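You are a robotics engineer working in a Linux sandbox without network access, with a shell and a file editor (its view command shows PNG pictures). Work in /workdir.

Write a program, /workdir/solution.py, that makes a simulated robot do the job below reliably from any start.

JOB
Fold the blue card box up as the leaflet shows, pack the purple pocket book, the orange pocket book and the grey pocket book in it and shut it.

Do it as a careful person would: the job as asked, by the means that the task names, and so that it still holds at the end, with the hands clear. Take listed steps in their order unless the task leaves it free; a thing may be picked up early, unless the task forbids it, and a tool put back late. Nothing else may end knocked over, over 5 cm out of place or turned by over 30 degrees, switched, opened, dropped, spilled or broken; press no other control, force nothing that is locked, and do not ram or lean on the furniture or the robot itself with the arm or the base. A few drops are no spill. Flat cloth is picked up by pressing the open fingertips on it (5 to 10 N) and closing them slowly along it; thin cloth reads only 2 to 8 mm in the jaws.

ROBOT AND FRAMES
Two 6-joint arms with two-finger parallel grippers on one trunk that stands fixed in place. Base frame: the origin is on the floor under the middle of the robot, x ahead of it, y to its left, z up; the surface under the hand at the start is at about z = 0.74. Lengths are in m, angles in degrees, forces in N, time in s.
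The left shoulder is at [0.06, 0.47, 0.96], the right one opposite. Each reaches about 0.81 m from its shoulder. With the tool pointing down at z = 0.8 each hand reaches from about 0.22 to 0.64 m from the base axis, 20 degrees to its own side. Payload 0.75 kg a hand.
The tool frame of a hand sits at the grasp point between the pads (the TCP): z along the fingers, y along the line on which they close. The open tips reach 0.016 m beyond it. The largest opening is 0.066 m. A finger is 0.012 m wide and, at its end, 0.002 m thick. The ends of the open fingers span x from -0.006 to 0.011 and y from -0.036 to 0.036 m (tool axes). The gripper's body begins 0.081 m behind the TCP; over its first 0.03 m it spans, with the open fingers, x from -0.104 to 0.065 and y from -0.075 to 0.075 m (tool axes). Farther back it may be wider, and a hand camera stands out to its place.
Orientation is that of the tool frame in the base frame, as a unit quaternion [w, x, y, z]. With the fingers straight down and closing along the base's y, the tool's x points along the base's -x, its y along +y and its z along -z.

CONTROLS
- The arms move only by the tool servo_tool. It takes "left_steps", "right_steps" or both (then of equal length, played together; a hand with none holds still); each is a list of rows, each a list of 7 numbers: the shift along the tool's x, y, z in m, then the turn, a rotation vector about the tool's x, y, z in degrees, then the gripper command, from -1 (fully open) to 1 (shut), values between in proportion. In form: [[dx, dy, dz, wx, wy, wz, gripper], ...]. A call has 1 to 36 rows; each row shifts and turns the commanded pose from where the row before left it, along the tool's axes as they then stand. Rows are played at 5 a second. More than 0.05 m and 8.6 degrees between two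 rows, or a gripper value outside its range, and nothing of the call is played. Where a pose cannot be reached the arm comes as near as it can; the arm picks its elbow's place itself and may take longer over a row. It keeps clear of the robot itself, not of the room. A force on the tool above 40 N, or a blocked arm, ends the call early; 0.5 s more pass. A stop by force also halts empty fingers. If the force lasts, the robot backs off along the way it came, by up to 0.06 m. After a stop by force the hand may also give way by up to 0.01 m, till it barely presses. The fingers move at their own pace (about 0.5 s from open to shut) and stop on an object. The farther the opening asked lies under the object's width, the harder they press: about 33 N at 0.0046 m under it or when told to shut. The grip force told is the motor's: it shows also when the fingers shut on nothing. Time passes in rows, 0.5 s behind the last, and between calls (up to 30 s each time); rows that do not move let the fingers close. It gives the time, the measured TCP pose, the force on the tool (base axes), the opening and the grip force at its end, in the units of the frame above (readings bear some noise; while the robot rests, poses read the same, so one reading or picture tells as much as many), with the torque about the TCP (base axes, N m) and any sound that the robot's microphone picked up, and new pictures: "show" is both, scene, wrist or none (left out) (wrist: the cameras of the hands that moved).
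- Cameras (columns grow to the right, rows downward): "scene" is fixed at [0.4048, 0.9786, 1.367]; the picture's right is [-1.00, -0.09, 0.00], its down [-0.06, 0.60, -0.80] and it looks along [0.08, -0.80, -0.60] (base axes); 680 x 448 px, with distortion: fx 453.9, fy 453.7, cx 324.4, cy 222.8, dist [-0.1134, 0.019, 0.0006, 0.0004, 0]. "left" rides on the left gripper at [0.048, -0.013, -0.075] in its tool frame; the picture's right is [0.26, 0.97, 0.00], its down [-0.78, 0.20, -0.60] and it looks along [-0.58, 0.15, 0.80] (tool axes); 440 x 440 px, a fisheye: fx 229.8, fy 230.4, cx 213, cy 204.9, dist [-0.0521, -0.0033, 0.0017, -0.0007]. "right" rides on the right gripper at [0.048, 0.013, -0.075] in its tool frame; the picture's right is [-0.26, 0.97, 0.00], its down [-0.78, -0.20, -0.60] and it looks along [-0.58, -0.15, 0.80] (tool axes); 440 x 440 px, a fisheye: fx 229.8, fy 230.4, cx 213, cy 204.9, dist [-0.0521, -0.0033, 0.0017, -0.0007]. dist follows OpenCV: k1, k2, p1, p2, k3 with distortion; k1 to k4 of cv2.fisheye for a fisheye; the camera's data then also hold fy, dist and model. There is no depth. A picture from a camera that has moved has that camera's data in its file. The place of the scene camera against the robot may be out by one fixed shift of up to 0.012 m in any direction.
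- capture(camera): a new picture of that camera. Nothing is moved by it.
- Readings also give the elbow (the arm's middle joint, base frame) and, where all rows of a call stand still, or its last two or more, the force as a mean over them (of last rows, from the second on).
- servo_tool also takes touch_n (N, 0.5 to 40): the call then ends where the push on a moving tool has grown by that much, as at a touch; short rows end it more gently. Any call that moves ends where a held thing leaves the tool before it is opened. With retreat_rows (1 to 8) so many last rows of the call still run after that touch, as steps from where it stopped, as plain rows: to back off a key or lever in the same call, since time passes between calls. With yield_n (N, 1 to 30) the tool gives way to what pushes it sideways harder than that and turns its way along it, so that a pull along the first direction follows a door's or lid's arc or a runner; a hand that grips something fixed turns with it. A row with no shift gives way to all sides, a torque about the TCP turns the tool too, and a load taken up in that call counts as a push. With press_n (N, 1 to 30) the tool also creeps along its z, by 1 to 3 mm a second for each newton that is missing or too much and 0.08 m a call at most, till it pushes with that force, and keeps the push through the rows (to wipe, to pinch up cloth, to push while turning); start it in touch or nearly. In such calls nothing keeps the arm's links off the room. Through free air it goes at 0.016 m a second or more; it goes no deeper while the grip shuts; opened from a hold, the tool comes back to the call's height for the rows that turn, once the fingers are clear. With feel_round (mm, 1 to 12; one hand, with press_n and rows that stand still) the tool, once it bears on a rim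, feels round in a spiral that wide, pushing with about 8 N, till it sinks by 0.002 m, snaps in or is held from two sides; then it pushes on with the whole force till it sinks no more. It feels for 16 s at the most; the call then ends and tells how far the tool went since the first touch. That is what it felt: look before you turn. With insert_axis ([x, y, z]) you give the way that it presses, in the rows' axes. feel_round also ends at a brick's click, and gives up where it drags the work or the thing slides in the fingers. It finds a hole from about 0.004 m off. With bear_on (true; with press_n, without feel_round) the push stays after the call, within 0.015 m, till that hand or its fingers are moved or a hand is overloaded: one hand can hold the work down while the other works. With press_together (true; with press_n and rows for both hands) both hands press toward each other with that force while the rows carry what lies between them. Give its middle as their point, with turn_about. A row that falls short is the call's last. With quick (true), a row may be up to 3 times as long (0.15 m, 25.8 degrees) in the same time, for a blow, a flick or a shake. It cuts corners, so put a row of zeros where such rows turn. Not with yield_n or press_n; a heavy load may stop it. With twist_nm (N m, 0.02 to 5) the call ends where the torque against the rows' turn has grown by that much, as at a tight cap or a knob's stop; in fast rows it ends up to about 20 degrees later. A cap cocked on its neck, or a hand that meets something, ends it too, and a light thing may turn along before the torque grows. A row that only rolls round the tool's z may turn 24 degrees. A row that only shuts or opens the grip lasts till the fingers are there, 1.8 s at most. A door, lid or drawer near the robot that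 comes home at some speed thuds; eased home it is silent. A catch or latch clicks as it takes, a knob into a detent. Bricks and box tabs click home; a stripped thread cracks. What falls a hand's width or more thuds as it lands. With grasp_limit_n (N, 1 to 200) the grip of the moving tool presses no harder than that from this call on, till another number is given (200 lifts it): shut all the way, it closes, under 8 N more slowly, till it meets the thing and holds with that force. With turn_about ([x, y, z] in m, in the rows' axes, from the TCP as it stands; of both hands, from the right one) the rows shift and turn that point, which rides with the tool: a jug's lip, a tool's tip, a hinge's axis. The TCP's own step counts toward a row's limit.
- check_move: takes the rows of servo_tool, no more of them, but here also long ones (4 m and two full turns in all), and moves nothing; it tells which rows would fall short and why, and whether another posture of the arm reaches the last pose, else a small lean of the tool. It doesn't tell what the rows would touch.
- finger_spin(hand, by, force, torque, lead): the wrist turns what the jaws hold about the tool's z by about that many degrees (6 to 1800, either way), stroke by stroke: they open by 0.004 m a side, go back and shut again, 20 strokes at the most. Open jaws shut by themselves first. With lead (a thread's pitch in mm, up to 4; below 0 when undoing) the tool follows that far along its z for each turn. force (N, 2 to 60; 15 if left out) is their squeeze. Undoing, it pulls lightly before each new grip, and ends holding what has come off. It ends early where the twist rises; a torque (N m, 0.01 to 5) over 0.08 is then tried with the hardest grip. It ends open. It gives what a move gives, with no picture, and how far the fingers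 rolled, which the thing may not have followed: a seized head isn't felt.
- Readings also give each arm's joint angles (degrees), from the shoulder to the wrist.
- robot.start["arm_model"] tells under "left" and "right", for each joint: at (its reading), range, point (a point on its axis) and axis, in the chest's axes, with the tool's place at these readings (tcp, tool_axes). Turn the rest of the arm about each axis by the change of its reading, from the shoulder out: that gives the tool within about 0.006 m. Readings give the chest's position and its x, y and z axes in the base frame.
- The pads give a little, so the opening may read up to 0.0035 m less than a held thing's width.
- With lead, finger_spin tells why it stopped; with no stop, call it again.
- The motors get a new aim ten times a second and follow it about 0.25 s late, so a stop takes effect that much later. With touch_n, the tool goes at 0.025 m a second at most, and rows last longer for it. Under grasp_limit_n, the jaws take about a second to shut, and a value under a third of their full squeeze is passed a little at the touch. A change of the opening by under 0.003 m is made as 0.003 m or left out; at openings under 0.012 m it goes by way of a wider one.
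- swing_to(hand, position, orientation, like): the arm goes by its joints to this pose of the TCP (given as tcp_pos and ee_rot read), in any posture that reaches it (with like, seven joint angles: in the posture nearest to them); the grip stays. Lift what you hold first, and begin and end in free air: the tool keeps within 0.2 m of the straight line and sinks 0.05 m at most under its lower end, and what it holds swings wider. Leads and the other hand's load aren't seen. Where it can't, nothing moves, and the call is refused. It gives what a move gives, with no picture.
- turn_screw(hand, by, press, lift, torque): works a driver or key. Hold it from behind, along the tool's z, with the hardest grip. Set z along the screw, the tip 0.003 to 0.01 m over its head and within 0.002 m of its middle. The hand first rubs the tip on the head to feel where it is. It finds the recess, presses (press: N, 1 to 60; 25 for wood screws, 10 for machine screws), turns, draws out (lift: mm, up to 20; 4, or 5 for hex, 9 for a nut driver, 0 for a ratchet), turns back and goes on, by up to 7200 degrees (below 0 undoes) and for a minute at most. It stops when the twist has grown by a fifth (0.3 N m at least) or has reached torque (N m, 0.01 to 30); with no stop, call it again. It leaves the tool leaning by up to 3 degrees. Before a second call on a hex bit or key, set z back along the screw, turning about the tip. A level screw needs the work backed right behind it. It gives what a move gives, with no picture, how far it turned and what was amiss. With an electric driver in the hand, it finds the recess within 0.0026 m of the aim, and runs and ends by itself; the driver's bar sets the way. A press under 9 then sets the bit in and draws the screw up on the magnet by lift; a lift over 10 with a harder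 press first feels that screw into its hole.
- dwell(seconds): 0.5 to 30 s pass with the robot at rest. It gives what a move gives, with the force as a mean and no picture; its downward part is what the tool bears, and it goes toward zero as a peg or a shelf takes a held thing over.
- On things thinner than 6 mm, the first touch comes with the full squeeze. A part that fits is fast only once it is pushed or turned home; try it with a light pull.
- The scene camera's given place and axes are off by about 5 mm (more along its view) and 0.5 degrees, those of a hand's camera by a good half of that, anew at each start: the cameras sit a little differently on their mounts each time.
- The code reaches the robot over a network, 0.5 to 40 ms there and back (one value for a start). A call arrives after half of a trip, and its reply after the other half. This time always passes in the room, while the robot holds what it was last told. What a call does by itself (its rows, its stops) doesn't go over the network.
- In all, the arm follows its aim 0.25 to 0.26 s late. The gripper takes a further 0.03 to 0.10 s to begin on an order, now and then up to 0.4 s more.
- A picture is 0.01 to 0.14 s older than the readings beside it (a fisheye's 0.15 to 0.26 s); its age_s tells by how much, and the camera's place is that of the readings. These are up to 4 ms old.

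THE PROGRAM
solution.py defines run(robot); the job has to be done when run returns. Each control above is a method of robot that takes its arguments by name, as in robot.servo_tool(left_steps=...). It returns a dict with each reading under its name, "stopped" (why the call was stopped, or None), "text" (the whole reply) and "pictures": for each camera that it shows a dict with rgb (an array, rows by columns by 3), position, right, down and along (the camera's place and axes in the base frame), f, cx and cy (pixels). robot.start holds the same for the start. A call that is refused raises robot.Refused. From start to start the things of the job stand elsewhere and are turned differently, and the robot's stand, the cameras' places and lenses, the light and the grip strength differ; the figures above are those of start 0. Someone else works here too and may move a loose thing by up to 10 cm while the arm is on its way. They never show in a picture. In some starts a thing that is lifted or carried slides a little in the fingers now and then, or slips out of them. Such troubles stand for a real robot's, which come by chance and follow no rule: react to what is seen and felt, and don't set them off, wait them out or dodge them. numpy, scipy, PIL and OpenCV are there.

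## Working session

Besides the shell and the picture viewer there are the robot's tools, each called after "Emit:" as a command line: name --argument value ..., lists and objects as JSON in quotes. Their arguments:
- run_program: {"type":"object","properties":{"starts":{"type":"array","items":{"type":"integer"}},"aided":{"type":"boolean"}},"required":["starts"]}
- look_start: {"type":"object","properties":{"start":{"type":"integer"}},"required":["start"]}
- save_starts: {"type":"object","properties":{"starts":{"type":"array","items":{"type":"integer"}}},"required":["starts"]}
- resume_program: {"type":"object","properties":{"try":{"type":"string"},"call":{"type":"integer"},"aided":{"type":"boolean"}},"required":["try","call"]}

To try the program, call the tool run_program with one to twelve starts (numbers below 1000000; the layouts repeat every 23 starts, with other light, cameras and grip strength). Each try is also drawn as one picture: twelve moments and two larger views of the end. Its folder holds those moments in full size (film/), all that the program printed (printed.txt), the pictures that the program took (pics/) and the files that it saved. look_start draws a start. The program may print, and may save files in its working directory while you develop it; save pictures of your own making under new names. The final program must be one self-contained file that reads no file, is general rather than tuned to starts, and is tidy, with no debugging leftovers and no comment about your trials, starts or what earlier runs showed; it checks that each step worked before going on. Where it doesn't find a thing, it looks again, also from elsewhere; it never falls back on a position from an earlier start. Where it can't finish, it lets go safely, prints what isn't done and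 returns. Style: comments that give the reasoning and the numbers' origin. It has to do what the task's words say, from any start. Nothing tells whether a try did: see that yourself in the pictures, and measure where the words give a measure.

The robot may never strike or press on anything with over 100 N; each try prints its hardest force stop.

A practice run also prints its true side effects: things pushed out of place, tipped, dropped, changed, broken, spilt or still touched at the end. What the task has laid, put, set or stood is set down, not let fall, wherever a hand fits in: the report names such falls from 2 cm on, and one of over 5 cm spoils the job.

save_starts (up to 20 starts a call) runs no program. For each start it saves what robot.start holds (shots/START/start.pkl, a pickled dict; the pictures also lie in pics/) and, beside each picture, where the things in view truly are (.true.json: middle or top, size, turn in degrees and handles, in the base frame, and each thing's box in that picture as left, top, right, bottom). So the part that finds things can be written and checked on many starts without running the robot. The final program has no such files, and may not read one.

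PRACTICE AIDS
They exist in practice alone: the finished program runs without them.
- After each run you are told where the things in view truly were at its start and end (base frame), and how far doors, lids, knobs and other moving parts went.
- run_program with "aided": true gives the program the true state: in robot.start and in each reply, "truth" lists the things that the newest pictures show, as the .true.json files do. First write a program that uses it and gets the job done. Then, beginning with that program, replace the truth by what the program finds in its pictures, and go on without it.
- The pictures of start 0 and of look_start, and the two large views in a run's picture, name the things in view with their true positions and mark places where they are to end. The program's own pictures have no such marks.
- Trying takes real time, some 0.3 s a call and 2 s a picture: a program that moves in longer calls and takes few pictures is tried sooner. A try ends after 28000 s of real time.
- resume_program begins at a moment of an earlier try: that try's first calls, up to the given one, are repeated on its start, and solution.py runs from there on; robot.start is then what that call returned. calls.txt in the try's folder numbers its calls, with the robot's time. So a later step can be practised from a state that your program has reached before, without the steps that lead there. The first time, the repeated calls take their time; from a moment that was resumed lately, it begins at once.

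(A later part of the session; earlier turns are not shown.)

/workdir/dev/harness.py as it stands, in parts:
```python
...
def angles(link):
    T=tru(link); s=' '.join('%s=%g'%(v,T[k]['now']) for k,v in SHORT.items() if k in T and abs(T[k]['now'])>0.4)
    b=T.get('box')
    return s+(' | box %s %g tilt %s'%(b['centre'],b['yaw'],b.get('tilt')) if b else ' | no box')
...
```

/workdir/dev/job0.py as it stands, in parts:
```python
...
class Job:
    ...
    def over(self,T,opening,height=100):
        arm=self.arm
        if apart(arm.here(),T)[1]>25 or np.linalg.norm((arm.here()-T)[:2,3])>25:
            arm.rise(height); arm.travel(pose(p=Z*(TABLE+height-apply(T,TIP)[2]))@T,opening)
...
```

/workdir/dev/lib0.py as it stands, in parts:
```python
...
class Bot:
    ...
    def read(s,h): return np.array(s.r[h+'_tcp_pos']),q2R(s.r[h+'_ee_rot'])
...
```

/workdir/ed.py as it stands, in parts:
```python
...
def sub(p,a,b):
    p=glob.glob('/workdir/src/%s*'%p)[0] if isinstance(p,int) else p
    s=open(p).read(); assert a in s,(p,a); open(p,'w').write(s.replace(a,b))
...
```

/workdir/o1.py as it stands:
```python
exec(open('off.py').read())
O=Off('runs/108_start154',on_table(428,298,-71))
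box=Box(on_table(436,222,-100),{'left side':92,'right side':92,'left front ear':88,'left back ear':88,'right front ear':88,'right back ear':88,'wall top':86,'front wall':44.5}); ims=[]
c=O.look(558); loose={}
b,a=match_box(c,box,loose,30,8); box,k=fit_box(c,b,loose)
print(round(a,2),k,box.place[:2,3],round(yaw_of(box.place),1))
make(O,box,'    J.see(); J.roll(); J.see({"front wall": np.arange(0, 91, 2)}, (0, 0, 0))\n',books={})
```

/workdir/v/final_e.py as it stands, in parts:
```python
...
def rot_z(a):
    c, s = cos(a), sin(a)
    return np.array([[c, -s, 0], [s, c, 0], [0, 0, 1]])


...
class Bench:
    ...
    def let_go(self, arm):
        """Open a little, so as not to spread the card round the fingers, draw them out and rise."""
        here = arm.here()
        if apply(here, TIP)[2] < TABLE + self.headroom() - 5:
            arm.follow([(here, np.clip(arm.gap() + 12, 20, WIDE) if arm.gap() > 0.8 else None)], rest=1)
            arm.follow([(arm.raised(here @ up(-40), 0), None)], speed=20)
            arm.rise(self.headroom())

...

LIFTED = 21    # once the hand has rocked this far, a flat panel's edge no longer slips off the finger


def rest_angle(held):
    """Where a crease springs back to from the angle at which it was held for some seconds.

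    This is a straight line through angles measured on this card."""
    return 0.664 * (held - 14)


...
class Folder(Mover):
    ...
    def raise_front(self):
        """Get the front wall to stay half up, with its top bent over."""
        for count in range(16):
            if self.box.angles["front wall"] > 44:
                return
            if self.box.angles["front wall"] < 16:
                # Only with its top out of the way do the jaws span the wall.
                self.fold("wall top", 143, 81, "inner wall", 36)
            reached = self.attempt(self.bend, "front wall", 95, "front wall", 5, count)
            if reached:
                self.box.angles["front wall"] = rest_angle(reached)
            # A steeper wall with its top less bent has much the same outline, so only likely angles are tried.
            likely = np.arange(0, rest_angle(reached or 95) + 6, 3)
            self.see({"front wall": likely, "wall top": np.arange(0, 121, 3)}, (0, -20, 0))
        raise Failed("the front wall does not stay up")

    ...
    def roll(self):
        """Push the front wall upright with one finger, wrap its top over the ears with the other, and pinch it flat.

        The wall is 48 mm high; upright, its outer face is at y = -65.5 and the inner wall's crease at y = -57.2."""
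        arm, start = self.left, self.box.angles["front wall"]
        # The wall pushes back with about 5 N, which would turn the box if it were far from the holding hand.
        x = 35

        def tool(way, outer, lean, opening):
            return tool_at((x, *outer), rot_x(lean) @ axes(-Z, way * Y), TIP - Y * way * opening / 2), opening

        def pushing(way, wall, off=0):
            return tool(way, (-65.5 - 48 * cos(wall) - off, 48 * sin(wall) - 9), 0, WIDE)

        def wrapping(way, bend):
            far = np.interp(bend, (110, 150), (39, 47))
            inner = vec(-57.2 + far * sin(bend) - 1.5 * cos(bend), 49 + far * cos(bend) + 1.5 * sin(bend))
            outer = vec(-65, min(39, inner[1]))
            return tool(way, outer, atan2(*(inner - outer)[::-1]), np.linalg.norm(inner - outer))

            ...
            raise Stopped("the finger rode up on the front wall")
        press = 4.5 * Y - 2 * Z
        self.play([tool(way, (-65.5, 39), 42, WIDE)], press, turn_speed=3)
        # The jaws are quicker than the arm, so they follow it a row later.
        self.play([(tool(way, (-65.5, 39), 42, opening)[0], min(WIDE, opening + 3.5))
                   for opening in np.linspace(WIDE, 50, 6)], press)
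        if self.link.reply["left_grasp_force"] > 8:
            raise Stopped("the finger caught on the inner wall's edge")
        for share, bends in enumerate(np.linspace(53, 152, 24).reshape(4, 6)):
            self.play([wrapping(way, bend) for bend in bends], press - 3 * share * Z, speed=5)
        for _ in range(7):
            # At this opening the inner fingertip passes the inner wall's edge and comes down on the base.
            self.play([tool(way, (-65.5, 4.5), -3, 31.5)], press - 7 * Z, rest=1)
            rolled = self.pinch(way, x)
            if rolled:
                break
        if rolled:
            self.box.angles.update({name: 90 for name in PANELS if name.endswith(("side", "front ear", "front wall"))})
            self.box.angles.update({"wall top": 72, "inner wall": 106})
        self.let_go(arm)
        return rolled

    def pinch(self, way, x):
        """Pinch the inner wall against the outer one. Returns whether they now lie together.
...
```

```bash
cd /workdir && python3 - <<'E'
import glob,re
for f in sorted(glob.glob('runs/*/out.txt'))[-75:]:
    L=open(f).read().split('\n'); s=''; on=False
    for l in L:
        if 'checkpoint locked' in l: break
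        m=re.match(r'#\d+ (hold|wrap|shut|ridge) tips.*open ([\d.]+) ([-\d.]+)',l)
        if m:
            if m[1]=='hold': s+=' |'; n=0
            elif m[1]=='wrap':
                n+=1
                if n==4: s+=' W%.0f/%.0f'%(float(m[2]),float(m[3]))
            elif m[1]=='ridge': s+=' R'
            else: s+=' %.0f'%float(m[2])
        elif 'finger' in l and s: s+=' ['+l[-25:]+']'
    if 'W' in s: print(f[5:17],s[:150])
E
sed -n '/checkpoint front/,/checkpoint locked/p' runs/103_start119/out.txt | sed -e 's/LS=.*RBE=[^ ]* //; s/tilt.*//' | cut -c1-170
```

```text
085_start0/o  | W31/3 23 8 8 8 R
085_start11/  | | W31/2 24 23 22 22 22 22 23 23 22 21 19 17 8 8 8 R 8 8 R 8 8 R
085_start12/  | W32/3 17 8 8 8 R 8 8 R 8 8 R 8 8 R
085_start19/  | W32/1 26 22 16 9 8 R
085_start21/  | W30/2 25 20 9 9 R
086_start0/o  | W30/3 24 8 8 8 R
086_start11/  | W32/3 25 24 24 19 13 12 8 R
086_start19/  | W31/3 25 25 24 24 20 18 8 8 8 R
086_start21/  | W32/3 25 25 24 24 23 21 20 8 9 8 R
086_start8/o  | W31/3 21 8 R
090_start31/  | W30/2 16 8 R
090_start33/  | W30/2 14 8 R
090_start35/  | W30/2 16 8 8 8 R
090_start45/  | W33/2 21 8 8 8 R
091_start24/  | W30/3 20 8 R
091_start27/  | W33/2 26 25 25 25 25 25 25 25 25 24 24 24 25 25 24 24 24 23 24 22 21 19 19 19 | W30/1 22 15 14 14 13 13 9 8 R
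091_start33/  | W31/3 8 8 8 R
091_start51/  | W30/2 20 8 8 8 R
091_start60/  | W30/4 25 25 24 24 24 24 23 17 14 8 R
091_start64/  | W29/2 11 8 R
092_start48/  | W32/1 16 8 8 8 R
092_start52/  | W31/2 23 8 R
092_start53/  | W30/3 25 25 25 24 24 24 22 8 R
092_start55/  | W31/3 8 R
092_start57/  | W31/3 25 25 25 24 24 24 25 22 18 17 11 10 9 9 8 R
092_start59/  | W31/3 8 8 8 R
092_start62/  | W30/3 21 8 R
092_start63/  | W31/2 21 8 8 8 R
092_start65/  | W32/1 21 8 9 8 R
092_start66/  | W30/3 22 8 R
093_start49/  | W31/2 21 8 R
093_start57/  | W30/3 25 25 25 25 24 24 25 24 24 22 20 18 8 8 8 R
093_start61/  | W31/3 14 8 R
093_start67/  | W29/3 19 8 9 8 R
093_start68/  | W32/3 24 18 8 8 8 R
093_start69/  | W32/2 20 8 R
097_start80/  | W31/4 20 8 8 8 R
097_start83/  | W31/3 10 8 R
102_start102  | W31/4 19 9 8 R
102_start104  | W31/2 25 24 24 22 19 17 8 R
102_start113  | W30/3 26 25 25 24 24 24 24 19 10 8 R
102_start118  | W30/3 16 8 R
102_start95/  | W31/2 23 12 8 R
103_start107  | W31/3 25 25 25 25 25 24 25 25 25 24 24 24 25 25 24 24 22 22 23 21 19 18 18 18 9 9 9 R
103_start119  | W32/2 22 8 R
103_start120  | W30/3 15 8 R
103_start95/  | W29/2 19 8 R
107_start139  | W31/3 20 8 8 8 R
112_start154  | W38/29 34 34 34 35 35 36 32 31 31 32 32 33 32 31 31 31 32 32 31 31 31 31 31 32 32 31 31 31 31 32 32 32 32 32 32 32 31 31 31 31 31 31
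#566 checkpoint front
#566 slide [391.1  214.52] -103
#580 see 0.99 188 err [-1.6  0.7] 0.1  FW=51 WT=69.2 IW=1.4 | box [0.394, 0.213, 0.742] -102 
#591 hold tips [90.1 23.  47.8] [90.1 23.  47.8] open 0.0 24.3 F [ 7. -2. 23.] RS=92 LFE=88.6 RFE=88.6 LBE=87.8 RBE=87.5 FW=51 WT=69.2 IW=1.4 | box [0.394, 0.213, 0.741] 
#599 push tips [ 36.  -65.3  39.2] [36.1  0.7 39. ] open 66.0 0.0 F [-2. -9.  1.] FW=89.9 WT=69.2 IW=1.4 | box [0.394, 0.214, 0.741] -102 
#600 lean tips [ 35.4 -66.7  37.8] [ 34.8 -17.3  81.7] open 66.0 0.0 F [ 1. -2.  1.] FW=86.6 WT=69.2 IW=1.4 | box [0.394, 0.214, 0.741] -102 
#601 over tips [ 33.7 -65.5  38.4] [ 33.7 -25.7  74.1] open 53.4 0.1 F [ 0. -3.  3.] FW=88.1 WT=68.9 IW=1.4 | box [0.395, 0.214, 0.741] -102 
#602 wrap tips [ 34.  -65.6  37.3] [ 34.1 -20.   59.5] open 50.7 1.1 F [-3. -6.  1.] FW=88.4 WT=76.5 IW=4.8 | box [0.395, 0.214, 0.741] -102 
#603 wrap tips [ 34.9 -65.2  37.5] [ 34.9 -17.3  42.4] open 48.1 1.2 F [-4. -6.  3.] FW=89.2 WT=91.8 IW=10.8 | box [0.395, 0.214, 0.741] -102 
#604 wrap tips [ 34.8 -64.8  25.1] [ 34.5 -21.6  25.1] open 43.2 2.7 F [-1. -4.  9.] FW=89.9 WT=99.2 IW=26.4 | box [0.395, 0.214, 0.741] -102 
#605 wrap tips [ 34.1 -64.    6. ] [ 33.9 -32.4   6.1] open 31.6 1.9 F [2. 2. 2.] FW=90.1 WT=98.7 IW=52.3 | box [0.396, 0.214, 0.741] -102 
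#607 shut tips [ 34.9 -61.3   5.6] [ 34.7 -39.7   4.6] open 21.7 27.9 F [ 3.  5. -4.] FW=88.6 WT=86.4 IW=77.3 | box [0.398, 0.213, 0.742] -101 
#608 shut tips [ 34.9 -60.7   6. ] [ 34.9 -52.4   5.9] open 8.3 26.7 F [ 3.  4. -4.] FW=89.9 WT=71.4 IW=108.8 | box [0.399, 0.213, 0.743] -102 
#609 ease tips [ 33.9 -64.9   4.7] [ 33.9 -56.6   4.6] open 8.3 26.1 F [ 3.  5. -3.] FW=89.9 WT=72.4 IW=107.8 | box [0.394, 0.215, 0.742] -101 
#610 ease tips [ 33.9 -64.9   4.6] [ 33.8 -56.5   4.5] open 8.4 19.1 F [ 3.  5. -3.] FW=89.9 WT=73.3 IW=106.9 | box [0.394, 0.215, 0.742] -101 
#611 ease tips [ 33.8 -64.9   4.5] [ 33.8 -56.4   4.5] open 8.5 16.0 F [ 3.  4. -3.] FW=89.8 WT=74.3 IW=106 | box [0.394, 0.215, 0.742] -101 
#612 ease tips [ 33.7 -65.6   3.9] [ 33.7 -56.7   3.9] open 8.9 10.5 F [ 3.  5. -4.] FW=89.7 WT=78.6 IW=101.8 | box [0.394, 0.215, 0.742] -101 
#613 SOUND heard: click, click
#613 ease tips [ 33.3 -66.2   3.9] [ 33.3 -57.3   3.9] open 8.9 7.0 F [ 3.  5. -4.] FW=89.6 WT=80.4 IW=100 | box [0.394, 0.216, 0.742] -101 
#623 see 0.99 192 err [-1.9  1. ] -0.0 ls-2 rs-2 rbe+2 wt-9 iw+8 FW=89.5 WT=81 IW=98.1 | box [0.394, 0.216, 0.742] -101 
#623 checkpoint rolled
#629 ridge tips [-33.  -58.2  50.4] [ 32.8 -58.   50.5] open 65.8 0.0 F [ 2.  3. 22.] FW=89.4 WT=94.6 IW=84.5 | box [0.393, 0.216, 0.742] -101 
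#634 see 0.99 144 err [-1.6  0.2] 0.0 ls-2 rs-2 rbe+2 wt-5 iw+6 FW=89.4 WT=94.9 IW=84.2 | box [0.393, 0.216, 0.742] -101 
#634 checkpoint locked
```

Emit:
resume_program --try "108_start154" --call 325 --aided true

```text
start 154: the program ran to its end; ended at 587 s after 0 calls; force stops 0; side effects: book box front is still touched; book box inner is still touched; picture: runs/116_start154/film.png
truly, at the start (base frame, m): blue card box middle [0.428, 0.298, 0.741], turned -71.0 degrees; purple pocket book middle [0.341, 0.031, 0.748], turned 13.0 degrees; blue card box inside top [0.43, 0.299, 0.743], turned -71.0 degrees; orange pocket book middle [0.505, 0.063, 0.748], turned -110.0 degrees; grey pocket book middle [0.333, -0.239, 0.748], turned -87.0 degrees; letter i block middle [0.279, -0.06, 0.752], turned -82.0 degrees; blue card box right front ear middle [0.384, 0.146, 0.741], turned to -0.0 degrees (shut 90.0, open 0.0); blue card box right side middle [0.47, 0.174, 0.741], turned to 0.0 degrees (shut 90.0, open 0.0); blue card box left side middle [0.386, 0.422, 0.741], turned to 0.0 degrees (shut 90.0, open 0.0); blue card box left back ear middle [0.47, 0.45, 0.741], turned to 0.0 degrees (shut 90.0, open 0.0); letter r block middle [0.517, -0.214, 0.752], turned -90.0 degrees; blue card box back wall middle [0.512, 0.326, 0.741], turned to -0.0 degrees (shut 90.0, open 0.0); blue card box left front ear middle [0.301, 0.393, 0.741], turned to -0.0 degrees (shut 90.0, open 0.0); blue card box left lid wing middle [0.555, 0.467, 0.741], turned to 0.0 degrees (shut 90.0, open 0.0); blue card box inner wall middle [0.293, 0.253, 0.741], turned to -0.0 degrees (shut 90.0, open 0.0); blue card box wall top middle [0.318, 0.262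, 0.741], turned to -0.0 degrees (shut 90.0, open 0.0)
truly, at the end (base frame, m): blue card box middle [0.436, 0.342, 0.742], turned -75.0 degrees; purple pocket book middle [0.341, 0.031, 0.748], turned 13.0 degrees; blue card box inside top [0.438, 0.342, 0.743], turned -75.0 degrees; orange pocket book middle [0.349, -0.097, 0.748], turned -119.0 degrees; grey pocket book middle [0.333, -0.239, 0.748], turned -87.0 degrees; blue card box inner wall middle [0.302, 0.305, 0.755], turned to 15.0 degrees (shut 90.0, open 0.0); blue card box wall top middle [0.325, 0.311, 0.742], turned to 14.9 degrees (shut 90.0, open 0.0); blue card box front wall middle [0.351, 0.318, 0.741], turned to -0.1 degrees (shut 90.0, open 0.0); blue card box left front ear middle [0.356, 0.399, 0.765], turned to 87.0 degrees (shut 90.0, open 0.0); blue card box right front ear middle [0.397, 0.25, 0.766], turned to 87.6 degrees (shut 90.0, open 0.0); blue card box left side middle [0.408, 0.443, 0.766], turned to 91.9 degrees (shut 90.0, open 0.0); blue card box right side middle [0.465, 0.239, 0.766], turned to 89.8 degrees (shut 90.0, open 0.0); blue card box left back ear middle [0.475, 0.434, 0.765], turned to 87.5 degrees (shut 90.0, open 0.0); blue card box right back ear middle [0.517, 0.281, 0.766], turned to 88.4 degrees (shut 90.0, open 0.0); blue card box back wall middle [0.521, 0.365, 0.742], turned to -0.0 degrees (shut 90.0, open 0.0); blue card box lid middle [0.601, 0.387, 0.742], turned to 0.0 degrees (shut 90.0, open 0.0)
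truly, parts that move: blue card box right front ear turns from 90 (shut) to 0 (open) degrees: -0 at the start, -42.3 to 150.3 on the way, 87.6 at the end; blue card box right side turns from 90 (shut) to 0 (open) degrees: 0 at the start, 0 to 152.4 on the way, 89.8 at the end; blue card box left side turns from 90 (shut) to 0 (open) degrees: 0 at the start, 0 to 158.3 on the way, 91.9 at the end; blue card box left back ear turns from 90 (shut) to 0 (open) degrees: 0 at the start, -70.5 to 150.1 on the way, 87.5 at the end; blue card box back wall turns from 90 (shut) to 0 (open) degrees: -0 at the start, -0.8 to 2 on the way, -0 at the end; blue card box left front ear turns from 90 (shut) to 0 (open) degrees: -0 at the start, -70.5 to 149.1 on the way, 87 at the end; blue card box left lid wing turns from 90 (shut) to 0 (open) degrees: 0 at the start, 0 to 0.4 on the way, 0.4 at the end; blue card box inner wall turns from 90 (shut) to 0 (open) degrees: -0 at the start, -0.1 to 15 on the way, 15 at the end
0.0628 8.9 [-16.1, 2.8, 29.8] [0.3187, 0.3098, 0.7726] [0.165, 0.812, -0.55, -0.106] [('inner wall', 15.0), ('wall top', 14.9), ('front wall', -0.1), ('back wall', -0.0)]
```

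```bash
cd /workdir && cat ed.py && cat > e1.py <<'E'
from ed import *
sub(70,'''        """Get the front wall to stay half up, with its top bent over."""
        for count in range(16):
            if self.box.angles["front wall"] > 44:
                return
''','''        """Get the front wall to stay half up, with its top bent over."""
        least = 44
        for count in range(16):
            if self.box.angles["front wall"] > least:
                return
''')
sub(70,'''                self.box.angles["front wall"] = rest_angle(reached)
''','''                self.box.angles["front wall"] = rest_angle(reached)
                # Under a buckled top the wall looks up to 20 degrees lower than it is, however often it is bent.
                least -= 4 * (reached > 85)
''')
sub(70,'''        The wall is 48 mm high; upright, its outer face is at y = -65.5 and the inner wall's crease at y = -57.2."""
        arm, start = self.left, self.box.angles["front wall"]
''','''        The wall is 48 mm high; upright, its outer face is at y = -65.5."""
        arm, start = self.left, self.box.angles["front wall"]
        # The y and z of the inner wall's crease; how far from it the finger ends up, at what bend and opening.
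        crease, farthest, last, passing = vec(-57.2, 49), 47, 152, 31.5
        if self.box.angles["wall top"] < 30:
            # A buckled top stands on end until the inner wall levers it over the ears.
            crease, farthest, last, passing = vec(-62.6, 55.7), 39, 168, 15
''')
sub(70,'''            far = np.interp(bend, (110, 150), (39, 47))
            inner = vec(-57.2 + far * sin(bend) - 1.5 * cos(bend), 49 + far * cos(bend) + 1.5 * sin(bend))
''','''            inner = crease + rot_z(-bend)[:2, :2] @ (-1.5, np.interp(bend, (110, 150), (39, farthest)))
''')
sub(70,'np.linspace(53, 152, 24)','np.linspace(53, last, 24)')
sub(70,'''-3, 31.5)], press - 7 * Z, rest=1)
            rolled = self.pinch(way, x)
            if rolled:
                break
        if rolled:
            self.box.angles.update({name: 90 for name in PANELS if name.endswith(("side", "front ear", "front wall"))})
            self.box.angles.update({"wall top": 72, "inner wall": 106})
        self.let_go(arm)
        return rolled
''','''-3, passing)], press - 7 * Z, rest=1)
            if self.pinch(way, x):
                self.box.angles.update(ROLLED)
                break
            # Scraping tabs stop the jaws at 26 mm at most. Any wider, they are jammed on an edge that lies too high.
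            if arm.gap() > 28.5:
                self.box.angles.update(BUCKLED)
                break
        self.let_go(arm)
''')
sub(70,'''no longer slips off the finger
''','''no longer slips off the finger
# The creases' angles once the front wall is rolled over the ears.
ROLLED = {"wall top": 72, "inner wall": 106,
          **{name: 90 for name in PANELS if name.endswith(("side", "front ear", "front wall"))}}
# The wall's top is only 6.8 mm wide. The card may give at its far crease instead of its near one, which looks the same.
BUCKLED = {"wall top": 12, "inner wall": 72}
''')
E
PYTHONPATH=. python3 e1.py && sed -i "s/^make(O.*/make(O,box,'    J.see(); J.lock_front()\\\\n',books={})/" o1.py && tail -1 o1.py && python3 o1.py
```

```text
import glob
def sub(p,a,b):
    p=glob.glob('/workdir/src/%s*'%p)[0] if isinstance(p,int) else p
    s=open(p).read(); assert a in s,(p,a); open(p,'w').write(s.replace(a,b))
def cut(p,a,b,new):
    p=glob.glob('/workdir/src/%s*'%p)[0] if isinstance(p,int) else p
    s=open(p).read(); i=s.index(a); j=s.index(b,i+1) if b else len(s); open(p,'w').write(s[:i]+new+s[j:])
make(O,box,'    J.see(); J.lock_front()\n',books={})
7 14 0.7299089940431808 [ 0.01  0.12 -0.27 -4.11 -0.65 -2.73] [ 44.73 -12.16 -72.94] [435.12 308.4 ] -70.68066717340905
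0.99 173 [433.39 215.81] -101.2
```

Emit:
resume_program --try "108_start154" --call 505 --aided true

```text
start 154: the program ran to its end; ended at 1160 s after 172 calls; force stops 0; side effects: book box right side is still touched; picture: runs/117_start154/film.png
truly, at the start (base frame, m): blue card box middle [0.428, 0.298, 0.741], turned -71.0 degrees; purple pocket book middle [0.341, 0.031, 0.748], turned 13.0 degrees; blue card box inside top [0.43, 0.299, 0.743], turned -71.0 degrees; orange pocket book middle [0.505, 0.063, 0.748], turned -110.0 degrees; grey pocket book middle [0.333, -0.239, 0.748], turned -87.0 degrees; letter i block middle [0.279, -0.06, 0.752], turned -82.0 degrees; blue card box right front ear middle [0.384, 0.146, 0.741], turned to -0.0 degrees (shut 90.0, open 0.0); blue card box right side middle [0.47, 0.174, 0.741], turned to 0.0 degrees (shut 90.0, open 0.0); blue card box left side middle [0.386, 0.422, 0.741], turned to 0.0 degrees (shut 90.0, open 0.0); blue card box left back ear middle [0.47, 0.45, 0.741], turned to 0.0 degrees (shut 90.0, open 0.0); letter r block middle [0.517, -0.214, 0.752], turned -90.0 degrees; blue card box back wall middle [0.512, 0.326, 0.741], turned to -0.0 degrees (shut 90.0, open 0.0); blue card box left front ear middle [0.301, 0.393, 0.741], turned to -0.0 degrees (shut 90.0, open 0.0); blue card box left lid wing middle [0.555, 0.467, 0.741], turned to 0.0 degrees (shut 90.0, open 0.0); blue card box inner wall middle [0.293, 0.253, 0.741], turned to -0.0 degrees (shut 90.0, open 0.0); blue card box wall top middle [0.318, 0.262, 0.741], turned to -0.0 degrees (shut 90.0, open 0.0)
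truly, at the end (base frame, m): blue card box middle [0.268, -0.514, 0.89], turned -175.0 degrees; purple pocket book middle [0.341, 0.031, 0.748], turned 13.0 degrees; blue card box inside top [0.27, -0.513, 0.891], turned -175.0 degrees; orange pocket book middle [0.349, -0.097, 0.748], turned -119.0 degrees; grey pocket book middle [0.333, -0.239, 0.748], turned -87.0 degrees; blue card box right side middle [0.229, -0.497, 1.0], turned to 67.7 degrees (shut 90.0, open 0.0); blue card box right front ear middle [0.188, -0.467, 0.954], turned to 87.3 degrees (shut 90.0, open 0.0); blue card box right lid wing middle [0.376, -0.571, 1.063], turned to 1.3 degrees (shut 90.0, open 0.0); blue card box back wall middle [0.346, -0.541, 0.922], turned to -1.1 degrees (shut 90.0, open 0.0); blue card box inner wall middle [0.215, -0.439, 0.871], turned to 71.4 degrees (shut 90.0, open 0.0); blue card box front wall middle [0.202, -0.473, 0.864], turned to 49.5 degrees (shut 90.0, open 0.0); blue card box wall top middle [0.193, -0.448, 0.862], turned to 29.2 degrees (shut 90.0, open 0.0); blue card box lid middle [0.419, -0.567, 0.952], turned to -0.1 degrees (shut 90.0, open 0.0); blue card box left back ear middle [0.361, -0.506, 0.842], turned to 86.5 degrees (shut 90.0, open 0.0); blue card box left front ear middle [0.25, -0.469, 0.799], turned to 86.4 degrees (shut 90.0, open 0.0); blue card box left side middle [0.316, -0.488, 0.794], turned to 86.8 degrees (shut 90.0, open 0.0)
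truly, parts that move: blue card box right front ear turns from 90 (shut) to 0 (open) degrees: -0 at the start, -0 to 91.5 on the way, 87.3 at the end; blue card box right side turns from 90 (shut) to 0 (open) degrees: 0 at the start, 0 to 92 on the way, 67.7 at the end; blue card box left side turns from 90 (shut) to 0 (open) degrees: 0 at the start, 0 to 92 on the way, 86.8 at the end; blue card box left back ear turns from 90 (shut) to 0 (open) degrees: 0 at the start, 0 to 87 on the way, 86.5 at the end; blue card box back wall turns from 90 (shut) to 0 (open) degrees: -0 at the start, -1.1 to 4.1 on the way, -1.1 at the end; blue card box left front ear turns from 90 (shut) to 0 (open) degrees: -0 at the start, -0 to 90.2 on the way, 86.4 at the end; blue card box left lid wing turns from 90 (shut) to 0 (open) degrees: 0 at the start, 0 to 0.4 on the way, 0.4 at the end; blue card box inner wall turns from 90 (shut) to 0 (open) degrees: -0 at the start, -0 to 136 on the way, 71.4 at the end
EXC
```

```bash
cd /workdir && cat $(ls -td runs/*/ | head -1)out.txt | sed -e 's/LBE=[^ ]* //; s/RBE=[^ ]* //; s/tilt.*//' | cut -c1-200
```

```text
#3 see 0.99 168 err [-12.2   6.6] 0.7 rs+4 fw-8 wt+74 iw-69 LS=91.9 RS=87.8 LFE=88.7 RFE=87.7 FW=52.2 WT=12 IW=68.6 | box [0.424, 0.205, 0.742] -102 
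#3 checkpoint front
#14 hold tips [87.8 23.2 56.3] [87.8 23.2 56.3] open 0.0 25.0 F [ 3. -2. 20.] RS=89.4 LFE=88.6 RFE=87.6 FW=52.2 WT=12 IW=68.6 | box [0.424, 0.205, 0.741] -102 
#21 push tips [ 36.7 -64.5  38.7] [36.3  1.5 38.7] open 66.0 1.7 F [-4. -9.  2.] LS=91.9 RS=89.3 LFE=90 RFE=90 FW=90.5 WT=11.8 IW=68.6 | box [0.424, 0.205, 0.741] -102 
#22 lean tips [ 37.6 -67.1  36.9] [ 36.7 -17.7  80.6] open 66.0 1.3 F [ 1. -1.  1.] LS=91.9 RS=89.3 LFE=89.5 RFE=89.3 FW=84.9 WT=11.8 IW=68.6 | box [0.425, 0.205, 0.742] -102 
#23 over tips [ 35.5 -65.7  37.2] [ 35.4 -25.3  73.4] open 54.2 0.7 F [ 2. -1.  2.] LS=91.9 RS=88.8 LFE=89.5 RFE=89.3 FW=85.7 WT=11.8 IW=68.6 | box [0.426, 0.205, 0.741] -103 
#24 wrap tips [ 34.6 -64.9  37.5] [ 34.8 -18.6  59.9] open 51.5 0.9 F [-4. -7.  1.] LS=91.9 RS=88.6 LFE=89.6 RFE=89.5 FW=88 WT=11.8 IW=78.5 | box [0.426, 0.205, 0.742] -103 
#25 wrap tips [ 35.1 -63.2  37.3] [ 35.  -17.4  41.5] open 46.0 1.0 F [-3. -8.  2.] LS=91.9 RS=88.6 LFE=90 RFE=90 FW=90.5 WT=14.3 IW=97.2 | box [0.426, 0.205, 0.741] -103 
#26 wrap tips [ 35.4 -63.9  22.5] [ 35.1 -21.5  22.5] open 42.4 1.5 F [-0. -2.  2.] LS=91.9 RS=88.7 LFE=89.6 RFE=89.6 FW=89.8 WT=15.6 IW=107.7 | box [0.426, 0.205, 0.741] -103 
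#27 wrap tips [ 34.2 -61.7  11.7] [ 33.9 -22.9  12.2] open 38.8 27.2 F [-0.  1. 13.] LS=91.9 RS=89.5 LFE=89.3 RFE=88.9 FW=79.7 WT=6.1 IW=119.1 | box [0.433, 0.204, 0.742] -103 
#29 shut tips [ 33.6 -64.8   7.6] [ 33.4 -29.    5.8] open 35.8 31.8 F [ 3.  6. -3.] LS=91.9 RS=90.1 LFE=89.5 RFE=89.3 FW=84.1 WT=4.7 IW=125.7 | box [0.428, 0.205, 0.742] -102 
#30 shut tips [ 33.7 -64.9   7.7] [ 33.4 -29.1   7.3] open 35.8 32.1 F [ 2.  7. -2.] LS=91.9 RS=90.1 LFE=89.4 RFE=89.2 FW=83.3 WT=4 IW=125 | box [0.427, 0.206, 0.742] -102 
#31 shut tips [ 33.6 -65.    7.5] [ 33.  -29.    8.3] open 36.0 33.0 F [ 2.  6. -1.] LS=91.9 RS=90.1 LFE=89.4 RFE=89.2 FW=82.7 WT=4.1 IW=124.2 | box [0.426, 0.206, 0.742] -102 
#32 shut tips [ 33.7 -65.4   7.4] [ 32.9 -29.2   9.5] open 36.2 33.2 F [ 3.  7. -1.] LS=91.9 RS=90.2 LFE=89.4 RFE=89.2 FW=82.3 WT=5.1 IW=123 | box [0.426, 0.207, 0.744] -102 
#33 shut tips [ 33.7 -65.7   7.3] [ 32.9 -29.4  10.6] open 36.5 33.6 F [ 3.  7. -1.] LS=91.9 RS=90.4 LFE=89.4 RFE=89.2 FW=81.9 WT=6.3 IW=121.6 | box [0.425, 0.207, 0.745] -101 
#34 shut tips [ 33.8 -66.2   7. ] [ 32.7 -29.5  11.4] open 37.0 32.8 F [ 3.  7. -2.] LS=91.9 RS=90.4 LFE=89.4 RFE=89.2 FW=81.3 WT=7.2 IW=120.2 | box [0.425, 0.208, 0.746] -101 
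#44 see 0.99 204 err [-11.9   7.7] 0.8 rs+2 iw-7 LS=91.9 RS=89.8 LFE=88.6 RFE=87.7 FW=52.5 IW=78.7 | box [0.439, 0.204, 0.742] -100 
#44 checkpoint rolled
#44 checkpoint front
#44 slide [448.37 214.37] -99
#52 slide [448.37 214.37] -99
#64 slide [388.37 199.37] -99
#78 see 0.99 178 err [-10.7   8.8] 0.9 rs+2 wt+4 iw-7 LS=91.9 RS=89.8 LFE=88.6 RFE=87.7 FW=52.1 WT=8.5 IW=78.7 | box [0.385, 0.19, 0.742] -98 
#90 hold tips [87.  23.1 57.3] [87.  23.1 57.3] open 0.0 24.8 F [ 2. -3. 25.] RS=90.1 LFE=88.6 RFE=87.7 FW=52.1 WT=8.5 IW=78.7 | box [0.385, 0.19, 0.742] -98 
#100 push tips [ 34.1 -65.5  38.6] [34.9  0.5 38.8] open 66.0 0.1 F [-2. -7.  1.] LS=91.9 RS=90.1 LFE=90 RFE=90 FW=90.5 WT=9 IW=78.7 | box [0.385, 0.19, 0.742] -98 
#101 lean tips [ 35.1 -66.   38.6] [ 34.9 -16.8  82.6] open 66.0 0.1 F [ 1. -3.  1.] LS=91.9 RS=90 LFE=89.6 RFE=89.6 FW=88.9 WT=9 IW=78.7 | box [0.385, 0.19, 0.742] -99 
#102 over tips [ 34.2 -64.9  38.7] [ 34.5 -24.6  74.8] open 54.1 1.0 F [ 1. -2.  3.] LS=91.9 RS=89.7 LFE=89.6 RFE=89.6 FW=89.9 WT=9 IW=78.7 | box [0.386, 0.19, 0.741] -99 
#103 wrap tips [ 34.1 -65.6  37.6] [ 34.6 -24.9  64.3] open 48.7 1.1 F [-0. -2. -4.] LS=91.9 RS=89.7 LFE=89.6 RFE=89.5 FW=88.4 WT=9 IW=78.7 | box [0.387, 0.19, 0.741] -99 
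#104 wrap tips [ 33.8 -64.4  38.2] [ 34.  -24.3  44.7] open 40.6 0.8 F [-3. -6.  2.] LS=91.9 RS=89.7 LFE=90 RFE=90 FW=90.5 WT=14.4 IW=96.3 | box [0.387, 0.19, 0.741] -99 
#105 wrap tips [ 34.5 -65.4  27.9] [ 34.7 -34.6  27.9] open 30.8 1.3 F [-1. -1.  1.] LS=91.9 RS=89.9 LFE=89.6 RFE=89.5 FW=88.1 WT=17.5 IW=123 | box [0.388, 0.19, 0.741] -99 
#106 wrap tips [ 34.4 -60.   20.8] [ 34.3 -45.4  21. ] open 14.6 15.5 F [-0.  0. 14.] LS=91.9 RS=90 LFE=90.1 RFE=90 FW=90.6 WT=35.8 IW=130.4 | box [0.391, 0.189, 0.741] -99 
#108 shut tips [ 36.5 -66.2   6.2] [ 36.3 -45.7   5.1] open 20.6 32.9 F [-0. -0. -4.] LS=91.9 RS=90.1 LFE=90 RFE=90 FW=90.6 WT=23.9 IW=134.8 | box [0.384, 0.187, 0.742] -98 
#109 shut tips [ 36.2 -66.4   5.1] [ 35.9 -45.8   4.7] open 20.6 31.9 F [ 5.  6. -5.] LS=91.9 RS=90.1 LFE=90.1 RFE=90.1 FW=90.6 WT=23.6 IW=135.2 | box [0.384, 0.188, 0.743] -98 
#110 shut tips [ 36.1 -67.1   4.6] [ 35.7 -46.7   4.9] open 20.4 31.4 F [ 5.  6. -5.] LS=91.9 RS=90.2 LFE=90.1 RFE=90.1 FW=90.6 WT=23.2 IW=135.8 | box [0.383, 0.189, 0.744] -97 
#111 shut tips [ 35.7 -67.9   4.4] [ 35.2 -47.5   5.2] open 20.4 31.7 F [ 6.  6. -6.] LS=91.9 RS=90.3 LFE=90.1 RFE=90.1 FW=90.6 WT=23.3 IW=135.9 | box [0.382, 0.19, 0.744] -97 
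#112 shut tips [ 35.2 -68.2   3.7] [ 34.6 -47.9   5.3] open 20.3 30.8 F [ 6.  7. -7.] LS=91.9 RS=90.3 LFE=90.1 RFE=90.1 FW=90.6 WT=23.6 IW=136 | box [0.382, 0.19, 0.745] -97 
#113 shut tips [ 34.9 -68.3   3.3] [ 34.3 -48.1   5.6] open 20.3 30.9 F [ 6.  7. -8.] LS=91.9 RS=90.4 LFE=90.1 RFE=90.1 FW=90.7 WT=24.2 IW=135.8 | box [0.381, 0.191, 0.746] -97 
#115 shut tips [ 35.5 -64.2   6.8] [ 35.4 -43.8   5.9] open 20.4 31.1 F [ 1.  2. -3.] LS=91.9 RS=90.4 LFE=90 RFE=90.1 FW=90.6 WT=25.3 IW=134.2 BW=0.8 | box [0.386, 0.188, 0.742] -98 
#116 shut tips [ 34.5 -66.3   6. ] [ 34.5 -46.    5.7] open 20.3 30.6 F [ 3.  4. -4.] LS=91.9 RS=90.4 LFE=90.1 RFE=90.1 FW=90.6 WT=25.3 IW=134.2 | box [0.384, 0.189, 0.744] -98 
#117 shut tips [ 34.3 -67.    6. ] [ 34.4 -46.7   6.4] open 20.3 30.7 F [ 4.  5. -4.] LS=91.9 RS=90.4 LFE=90.1 RFE=90.1 FW=90.6 WT=25.3 IW=134.3 | box [0.384, 0.189, 0.746] -98 
#118 shut tips [ 33.6 -67.3   4.7] [ 33.6 -47.1   5.8] open 20.2 30.6 F [ 5.  6. -5.] LS=91.9 RS=90.4 LFE=90.1 RFE=90.1 FW=90.6 WT=24.9 IW=135 | box [0.384, 0.19, 0.746] -98 
#119 shut tips [ 33.4 -67.6   4.1] [ 33.3 -47.7   5.8] open 20.0 30.0 F [ 5.  7. -6.] LS=91.9 RS=90.4 LFE=90.1 RFE=90.1 FW=90.6 WT=24.7 IW=135.4 | box [0.383, 0.19, 0.746] -98 
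#120 shut tips [ 33.6 -68.3   3.8] [ 33.3 -48.4   6. ] open 20.0 29.8 F [ 6.  7. -7.] LS=91.9 RS=90.4 LFE=90.2 RFE=90.1 FW=90.7 WT=24.8 IW=135.6 | box [0.382, 0.191, 0.747] -98 
#122 shut tips [ 34.4 -65.5   6.9] [ 34.4 -45.3   5.9] open 20.2 30.2 F [ 0.  1. -4.] LS=91.9 RS=90.4 LFE=90.1 RFE=90.1 FW=90.6 WT=25.9 IW=134 BW=0.7 | box [0.385, 0.189, 0.743] -98 
#123 shut tips [ 35.3 -67.    6.2] [ 35.2 -46.8   5.9] open 20.2 30.3 F [ 4.  5. -4.] LS=91.9 RS=90.4 LFE=90.1 RFE=90.1 FW=90.6 WT=25.9 IW=134 BW=-0.5 | box [0.384, 0.188, 0.744] -98 
#124 shut tips [ 34.9 -67.8   5.9] [ 34.8 -47.6   6.2] open 20.2 30.3 F [ 4.  5. -4.] LS=91.9 RS=90.4 LFE=90.1 RFE=90.1 FW=90.6 WT=25.9 IW=134 BW=-0.5 | box [0.383, 0.188, 0.746] -98 
#125 shut tips [ 34.8 -66.5   5.2] [ 34.6 -46.5   6.2] open 20.0 30.3 F [ 5.  6. -5.] LS=91.9 RS=90.4 LFE=90.1 RFE=90.1 FW=90.6 WT=25.7 IW=134.4 BW=-0.5 | box [0.384, 0.189, 0.746] -98 
#126 shut tips [ 34.7 -67.5   4.4] [ 34.4 -47.7   6. ] open 19.9 29.5 F [ 6.  7. -6.] LS=91.9 RS=90.4 LFE=90.1 RFE=90.1 FW=90.6 WT=25.4 IW=135 BW=-0.5 | box [0.383, 0.19, 0.747] -98 
#127 shut tips [ 34.1 -68.9   3.5] [ 33.8 -49.2   5.8] open 19.8 29.1 F [ 5.  5. -6.] LS=91.9 RS=90.5 LFE=90.2 RFE=90.2 FW=90.7 WT=25.4 IW=135.4 BW=-0.5 | box [0.381, 0.191, 0.747] -98 
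#129 shut tips [ 33.6 -64.3   7. ] [ 33.5 -44.4   6.1] open 20.0 30.0 F [ 1.  2. -4.] LS=91.9 RS=90.5 LFE=90.1 RFE=90.1 FW=90.6 WT=26.2 IW=134 | box [0.386, 0.189, 0.743] -98 
#130 shut tips [ 33.6 -66.1   7. ] [ 33.5 -46.1   6.7] open 20.0 30.1 F [ 4.  5. -4.] LS=91.9 RS=90.5 LFE=90.1 RFE=90.1 FW=90.6 WT=26.2 IW=134 | box [0.385, 0.19, 0.745] -98 
#131 shut tips [ 33.6 -66.5   6.2] [ 33.5 -46.5   6.6] open 20.0 30.1 F [ 4.  5. -4.] LS=91.9 RS=90.5 LFE=90.1 RFE=90.1 FW=90.6 WT=26.2 IW=134 | box [0.384, 0.19, 0.746] -98 
#132 shut tips [ 33.8 -66.3   4.8] [ 33.6 -46.5   5.8] open 19.8 29.6 F [ 4.  6. -4.] LS=91.9 RS=90.5 LFE=90.1 RFE=90.1 FW=90.6 WT=25.9 IW=134.5 | box [0.384, 0.19, 0.746] -98 
#133 shut tips [ 33.6 -66.5   4.4] [ 33.3 -46.8   6. ] open 19.7 28.5 F [ 5.  7. -5.] LS=91.9 RS=90.5 LFE=90.1 RFE=90.1 FW=90.6 WT=25.8 IW=135 | box [0.384, 0.191, 0.747] -98 
#134 shut tips [ 33.4 -67.6   3.6] [ 33.1 -48.1   5.9] open 19.6 28.8 F [ 4.  6. -6.] LS=91.9 RS=90.5 LFE=90.2 RFE=90.2 FW=90.7 WT=25.9 IW=135.2 | box [0.382, 0.191, 0.747] -97 
#136 shut tips [ 35.4 -64.9   6.8] [ 35.4 -44.9   5.8] open 20.0 30.0 F [ 1.  2. -4.] LS=91.9 RS=90.5 LFE=90.1 RFE=90.1 FW=90.6 WT=26.5 IW=133.8 | box [0.386, 0.188, 0.743] -98 
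#137 shut tips [ 34.6 -67.5   6.1] [ 34.5 -47.6   5.8] open 19.9 29.9 F [ 4.  5. -4.] LS=91.9 RS=90.5 LFE=90.1 RFE=90.1 FW=90.6 WT=26.5 IW=133.9 BW=-0.5 | box [0.383, 0.189, 0.744] -98 
#138 shut tips [ 34.8 -68.2   5.5] [ 34.8 -48.3   5.8] open 19.9 30.1 F [ 4.  5. -4.] LS=91.9 RS=90.5 LFE=90.1 RFE=90.1 FW=90.6 WT=26.4 IW=133.9 BW=-0.5 | box [0.383, 0.189, 0.745] -98 
#139 shut tips [ 34.6 -67.3   4.9] [ 34.7 -47.5   5.9] open 19.8 29.7 F [ 4.  5. -4.] LS=91.9 RS=90.5 LFE=90.1 RFE=90.1 FW=90.6 WT=26.1 IW=134.4 BW=-0.5 | box [0.383, 0.189, 0.746] -98 
#140 shut tips [ 34.6 -67.9   4.6] [ 34.5 -48.3   6.2] open 19.7 29.0 F [ 6.  7. -6.] LS=91.9 RS=90.5 LFE=90.1 RFE=90.1 FW=90.6 WT=26 IW=134.9 BW=-0.5 | box [0.383, 0.189, 0.747] -98 
#141 shut tips [ 34.5 -67.8   3.6] [ 34.4 -48.4   5.9] open 19.6 28.7 F [ 6.  7. -7.] LS=91.9 RS=90.5 LFE=90.2 RFE=90.2 FW=90.7 WT=26.1 IW=135.1 BW=-0.5 | box [0.382, 0.19, 0.747] -98 
#143 shut tips [ 35.1 -65.    6.9] [ 35.  -45.1   5.9] open 19.9 29.0 F [ 0.  1. -4.] LS=91.9 RS=90.5 LFE=90.1 RFE=90.1 FW=90.6 WT=26.5 IW=133.9 BW=0.7 | box [0.386, 0.188, 0.742] -98 
#144 shut tips [ 35.3 -67.2   6.4] [ 35.2 -47.3   6.1] open 19.9 29.8 F [ 4.  5. -4.] LS=91.9 RS=90.5 LFE=90.1 RFE=90.1 FW=90.6 WT=26.5 IW=133.9 BW=-0.5 | box [0.383, 0.188, 0.744] -98 
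#145 shut tips [ 34.7 -66.7   5.3] [ 34.7 -46.8   5.6] open 19.9 30.2 F [ 4.  5. -4.] LS=91.9 RS=90.5 LFE=90.1 RFE=90.1 FW=90.6 WT=26.4 IW=134 BW=-0.5 | box [0.384, 0.189, 0.745] -98 
#146 shut tips [ 34.2 -66.7   5.2] [ 33.9 -46.9   6.1] open 19.8 29.7 F [ 5.  6. -5.] LS=91.9 RS=90.5 LFE=90.1 RFE=90.1 FW=90.6 WT=26.2 IW=134.4 BW=-0.5 | box [0.384, 0.19, 0.747] -98 
#147 shut tips [ 34.3 -66.6   4.5] [ 34.1 -47.1   6.1] open 19.6 28.3 F [ 5.  6. -5.] LS=91.9 RS=90.5 LFE=90.1 RFE=90.1 FW=90.6 WT=26 IW=134.9 BW=-0.5 | box [0.384, 0.19, 0.747] -98 
#148 shut tips [ 34.1 -67.    3.6] [ 33.8 -47.5   5.8] open 19.6 28.7 F [ 6.  7. -7.] LS=91.9 RS=90.5 LFE=90.2 RFE=90.2 FW=90.7 WT=26.1 IW=135.2 BW=-0.5 | box [0.383, 0.19, 0.747] -98 
#150 shut tips [ 35.8 -63.4   6.8] [ 35.7 -49.1   6.1] open 14.3 29.7 F [ 0.  1. -4.] LS=91.9 RS=90.7 LFE=90.2 RFE=90.1 FW=90.7 WT=39.6 IW=130.2 | box [0.387, 0.188, 0.743] -98 
#151 shut tips [ 34.8 -65.7   6.9] [ 34.7 -54.8   7. ] open 10.9 18.0 F [ 4.  5. -4.] LS=92 RS=90.9 LFE=90 RFE=90 FW=90.7 WT=50.1 IW=125.4 BW=-0.8 | box [0.385, 0.189, 0.747] -98 
#152 shut tips [ 34.3 -64.9   7.1] [ 34.3 -56.7   7.1] open 8.2 33.1 F [ 4.  5. -5.] LS=91.9 RS=91 LFE=90 RFE=90 FW=90.6 WT=56.5 IW=122.7 BW=-0.9 | box [0.386, 0.189, 0.747] -98 
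#153 ease tips [ 34.4 -64.7   4.9] [ 34.4 -56.5   5. ] open 8.2 33.0 F [0. 1. 4.] LS=91.9 RS=91 LFE=89.9 RFE=89.9 FW=90.6 WT=57.3 IW=122 BW=-0.9 | box [0.386, 0.189, 0.745] -98 
#154 ease tips [ 34.3 -64.9   4.8] [ 34.3 -56.6   4.9] open 8.3 20.8 F [-1. -2.  5.] LS=91.9 RS=91 LFE=89.9 RFE=90 FW=90.6 WT=58 IW=121.3 BW=-0.9 | box [0.386, 0.189, 0.744] -98 
#155 ease tips [ 34.1 -65.2   4.7] [ 34.  -56.7   4.7] open 8.5 13.9 F [-2. -2.  4.] LS=91.9 RS=91 LFE=90 RFE=90 FW=90.6 WT=58.4 IW=121 BW=-0.9 | box [0.386, 0.189, 0.743] -98 
#156 ease tips [ 34.2 -65.3   4.7] [ 34.2 -56.7   4.7] open 8.6 10.3 F [-1. -1.  3.] LS=91.9 RS=91 LFE=90 RFE=90 FW=90.6 WT=58.6 IW=120.7 BW=-0.9 | box [0.386, 0.189, 0.743] -98 
#157 ease tips [ 34.  -65.4   4.6] [ 33.9 -56.5   4.7] open 8.9 7.1 F [-1. -2.  3.] LS=91.9 RS=91 LFE=90 RFE=90 FW=90.6 WT=58.8 IW=120.5 BW=-0.9 | box [0.386, 0.189, 0.742] -98 
#167 see -194.18 0 err [-604.4 -249.6] 22.7 ls+3 rs+24 rbe+16 fw+40 iw+35 LS=86.8 RS=66 FW=49.5 IW=71.4 BW=-1.1 FL=1.2 RW=1.3 | box [0.267, -0.517, 0.89] -179 
#167 see -59.36 0 err [-592.2  -95. ] -5.3 ls+3 rs+24 rbe+16 fw+40 iw+35 LS=86.8 RS=66 FW=49.5 IW=71.4 BW=-1.1 FL=1.2 RW=1.3 | box [0.267, -0.517, 0.89] -179 
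#169 see -202.30 0 err [-604.1 -248. ] 22.6 ls+3 rs+24 rbe+16 fw+40 iw+35 LS=86.8 RS=66.5 FW=49.5 IW=71.4 BW=-1.1 FL=1.2 RW=1.3 | box [0.267, -0.516, 0.89] -178 
#169 see -43.36 0 err [-666.5 -478.1] 94.6 ls+3 rs+24 rbe+16 fw+40 iw+35 LS=86.8 RS=66.5 FW=49.5 IW=71.4 BW=-1.1 FL=1.2 RW=1.3 | box [0.267, -0.516, 0.89] -178 
#172 see -195.28 0 err [-604.  -244.2] 22.3 ls+3 rs+22 rbe+16 fw+40 iw+35 LS=86.8 RS=67.7 FW=49.5 IW=71.4 BW=-1.1 FL=1.2 RW=1.3 | box [0.268, -0.514, 0.89] -175 
#172 see -38.88 0 err [-578.5  -92.5] -17.7 ls+3 rs+22 rbe+16 fw+40 iw+35 LS=86.8 RS=67.7 FW=49.5 IW=71.4 BW=-1.1 FL=1.2 RW=1.3 | box [0.268, -0.514, 0.89] -175 
#172 Traceback (most recent call last):
  File "solution.py", line 2426, in run
    try: main(robot)
         ~~~~^^^^^^^
  File "solution.py", line 2481, in main
    J.see(); J.lock_front()
             ~~~~~~~~~~~~^^
  File "solution.py", line 2138, in lock_front
    self.see({"front wall": np.arange(0, 91, 2)}, (0, 0, 0))
    ~~~~~~~~^^^^^^^^^^^^^^^^^^^^^^^^^^^^^^^^^^^^^^^^^^^^^^^^
  File "solution.py", line 1308, in see
    raise Failed("the box does not look as it should")
<run_path>.Failed: the box does not look as it should
```

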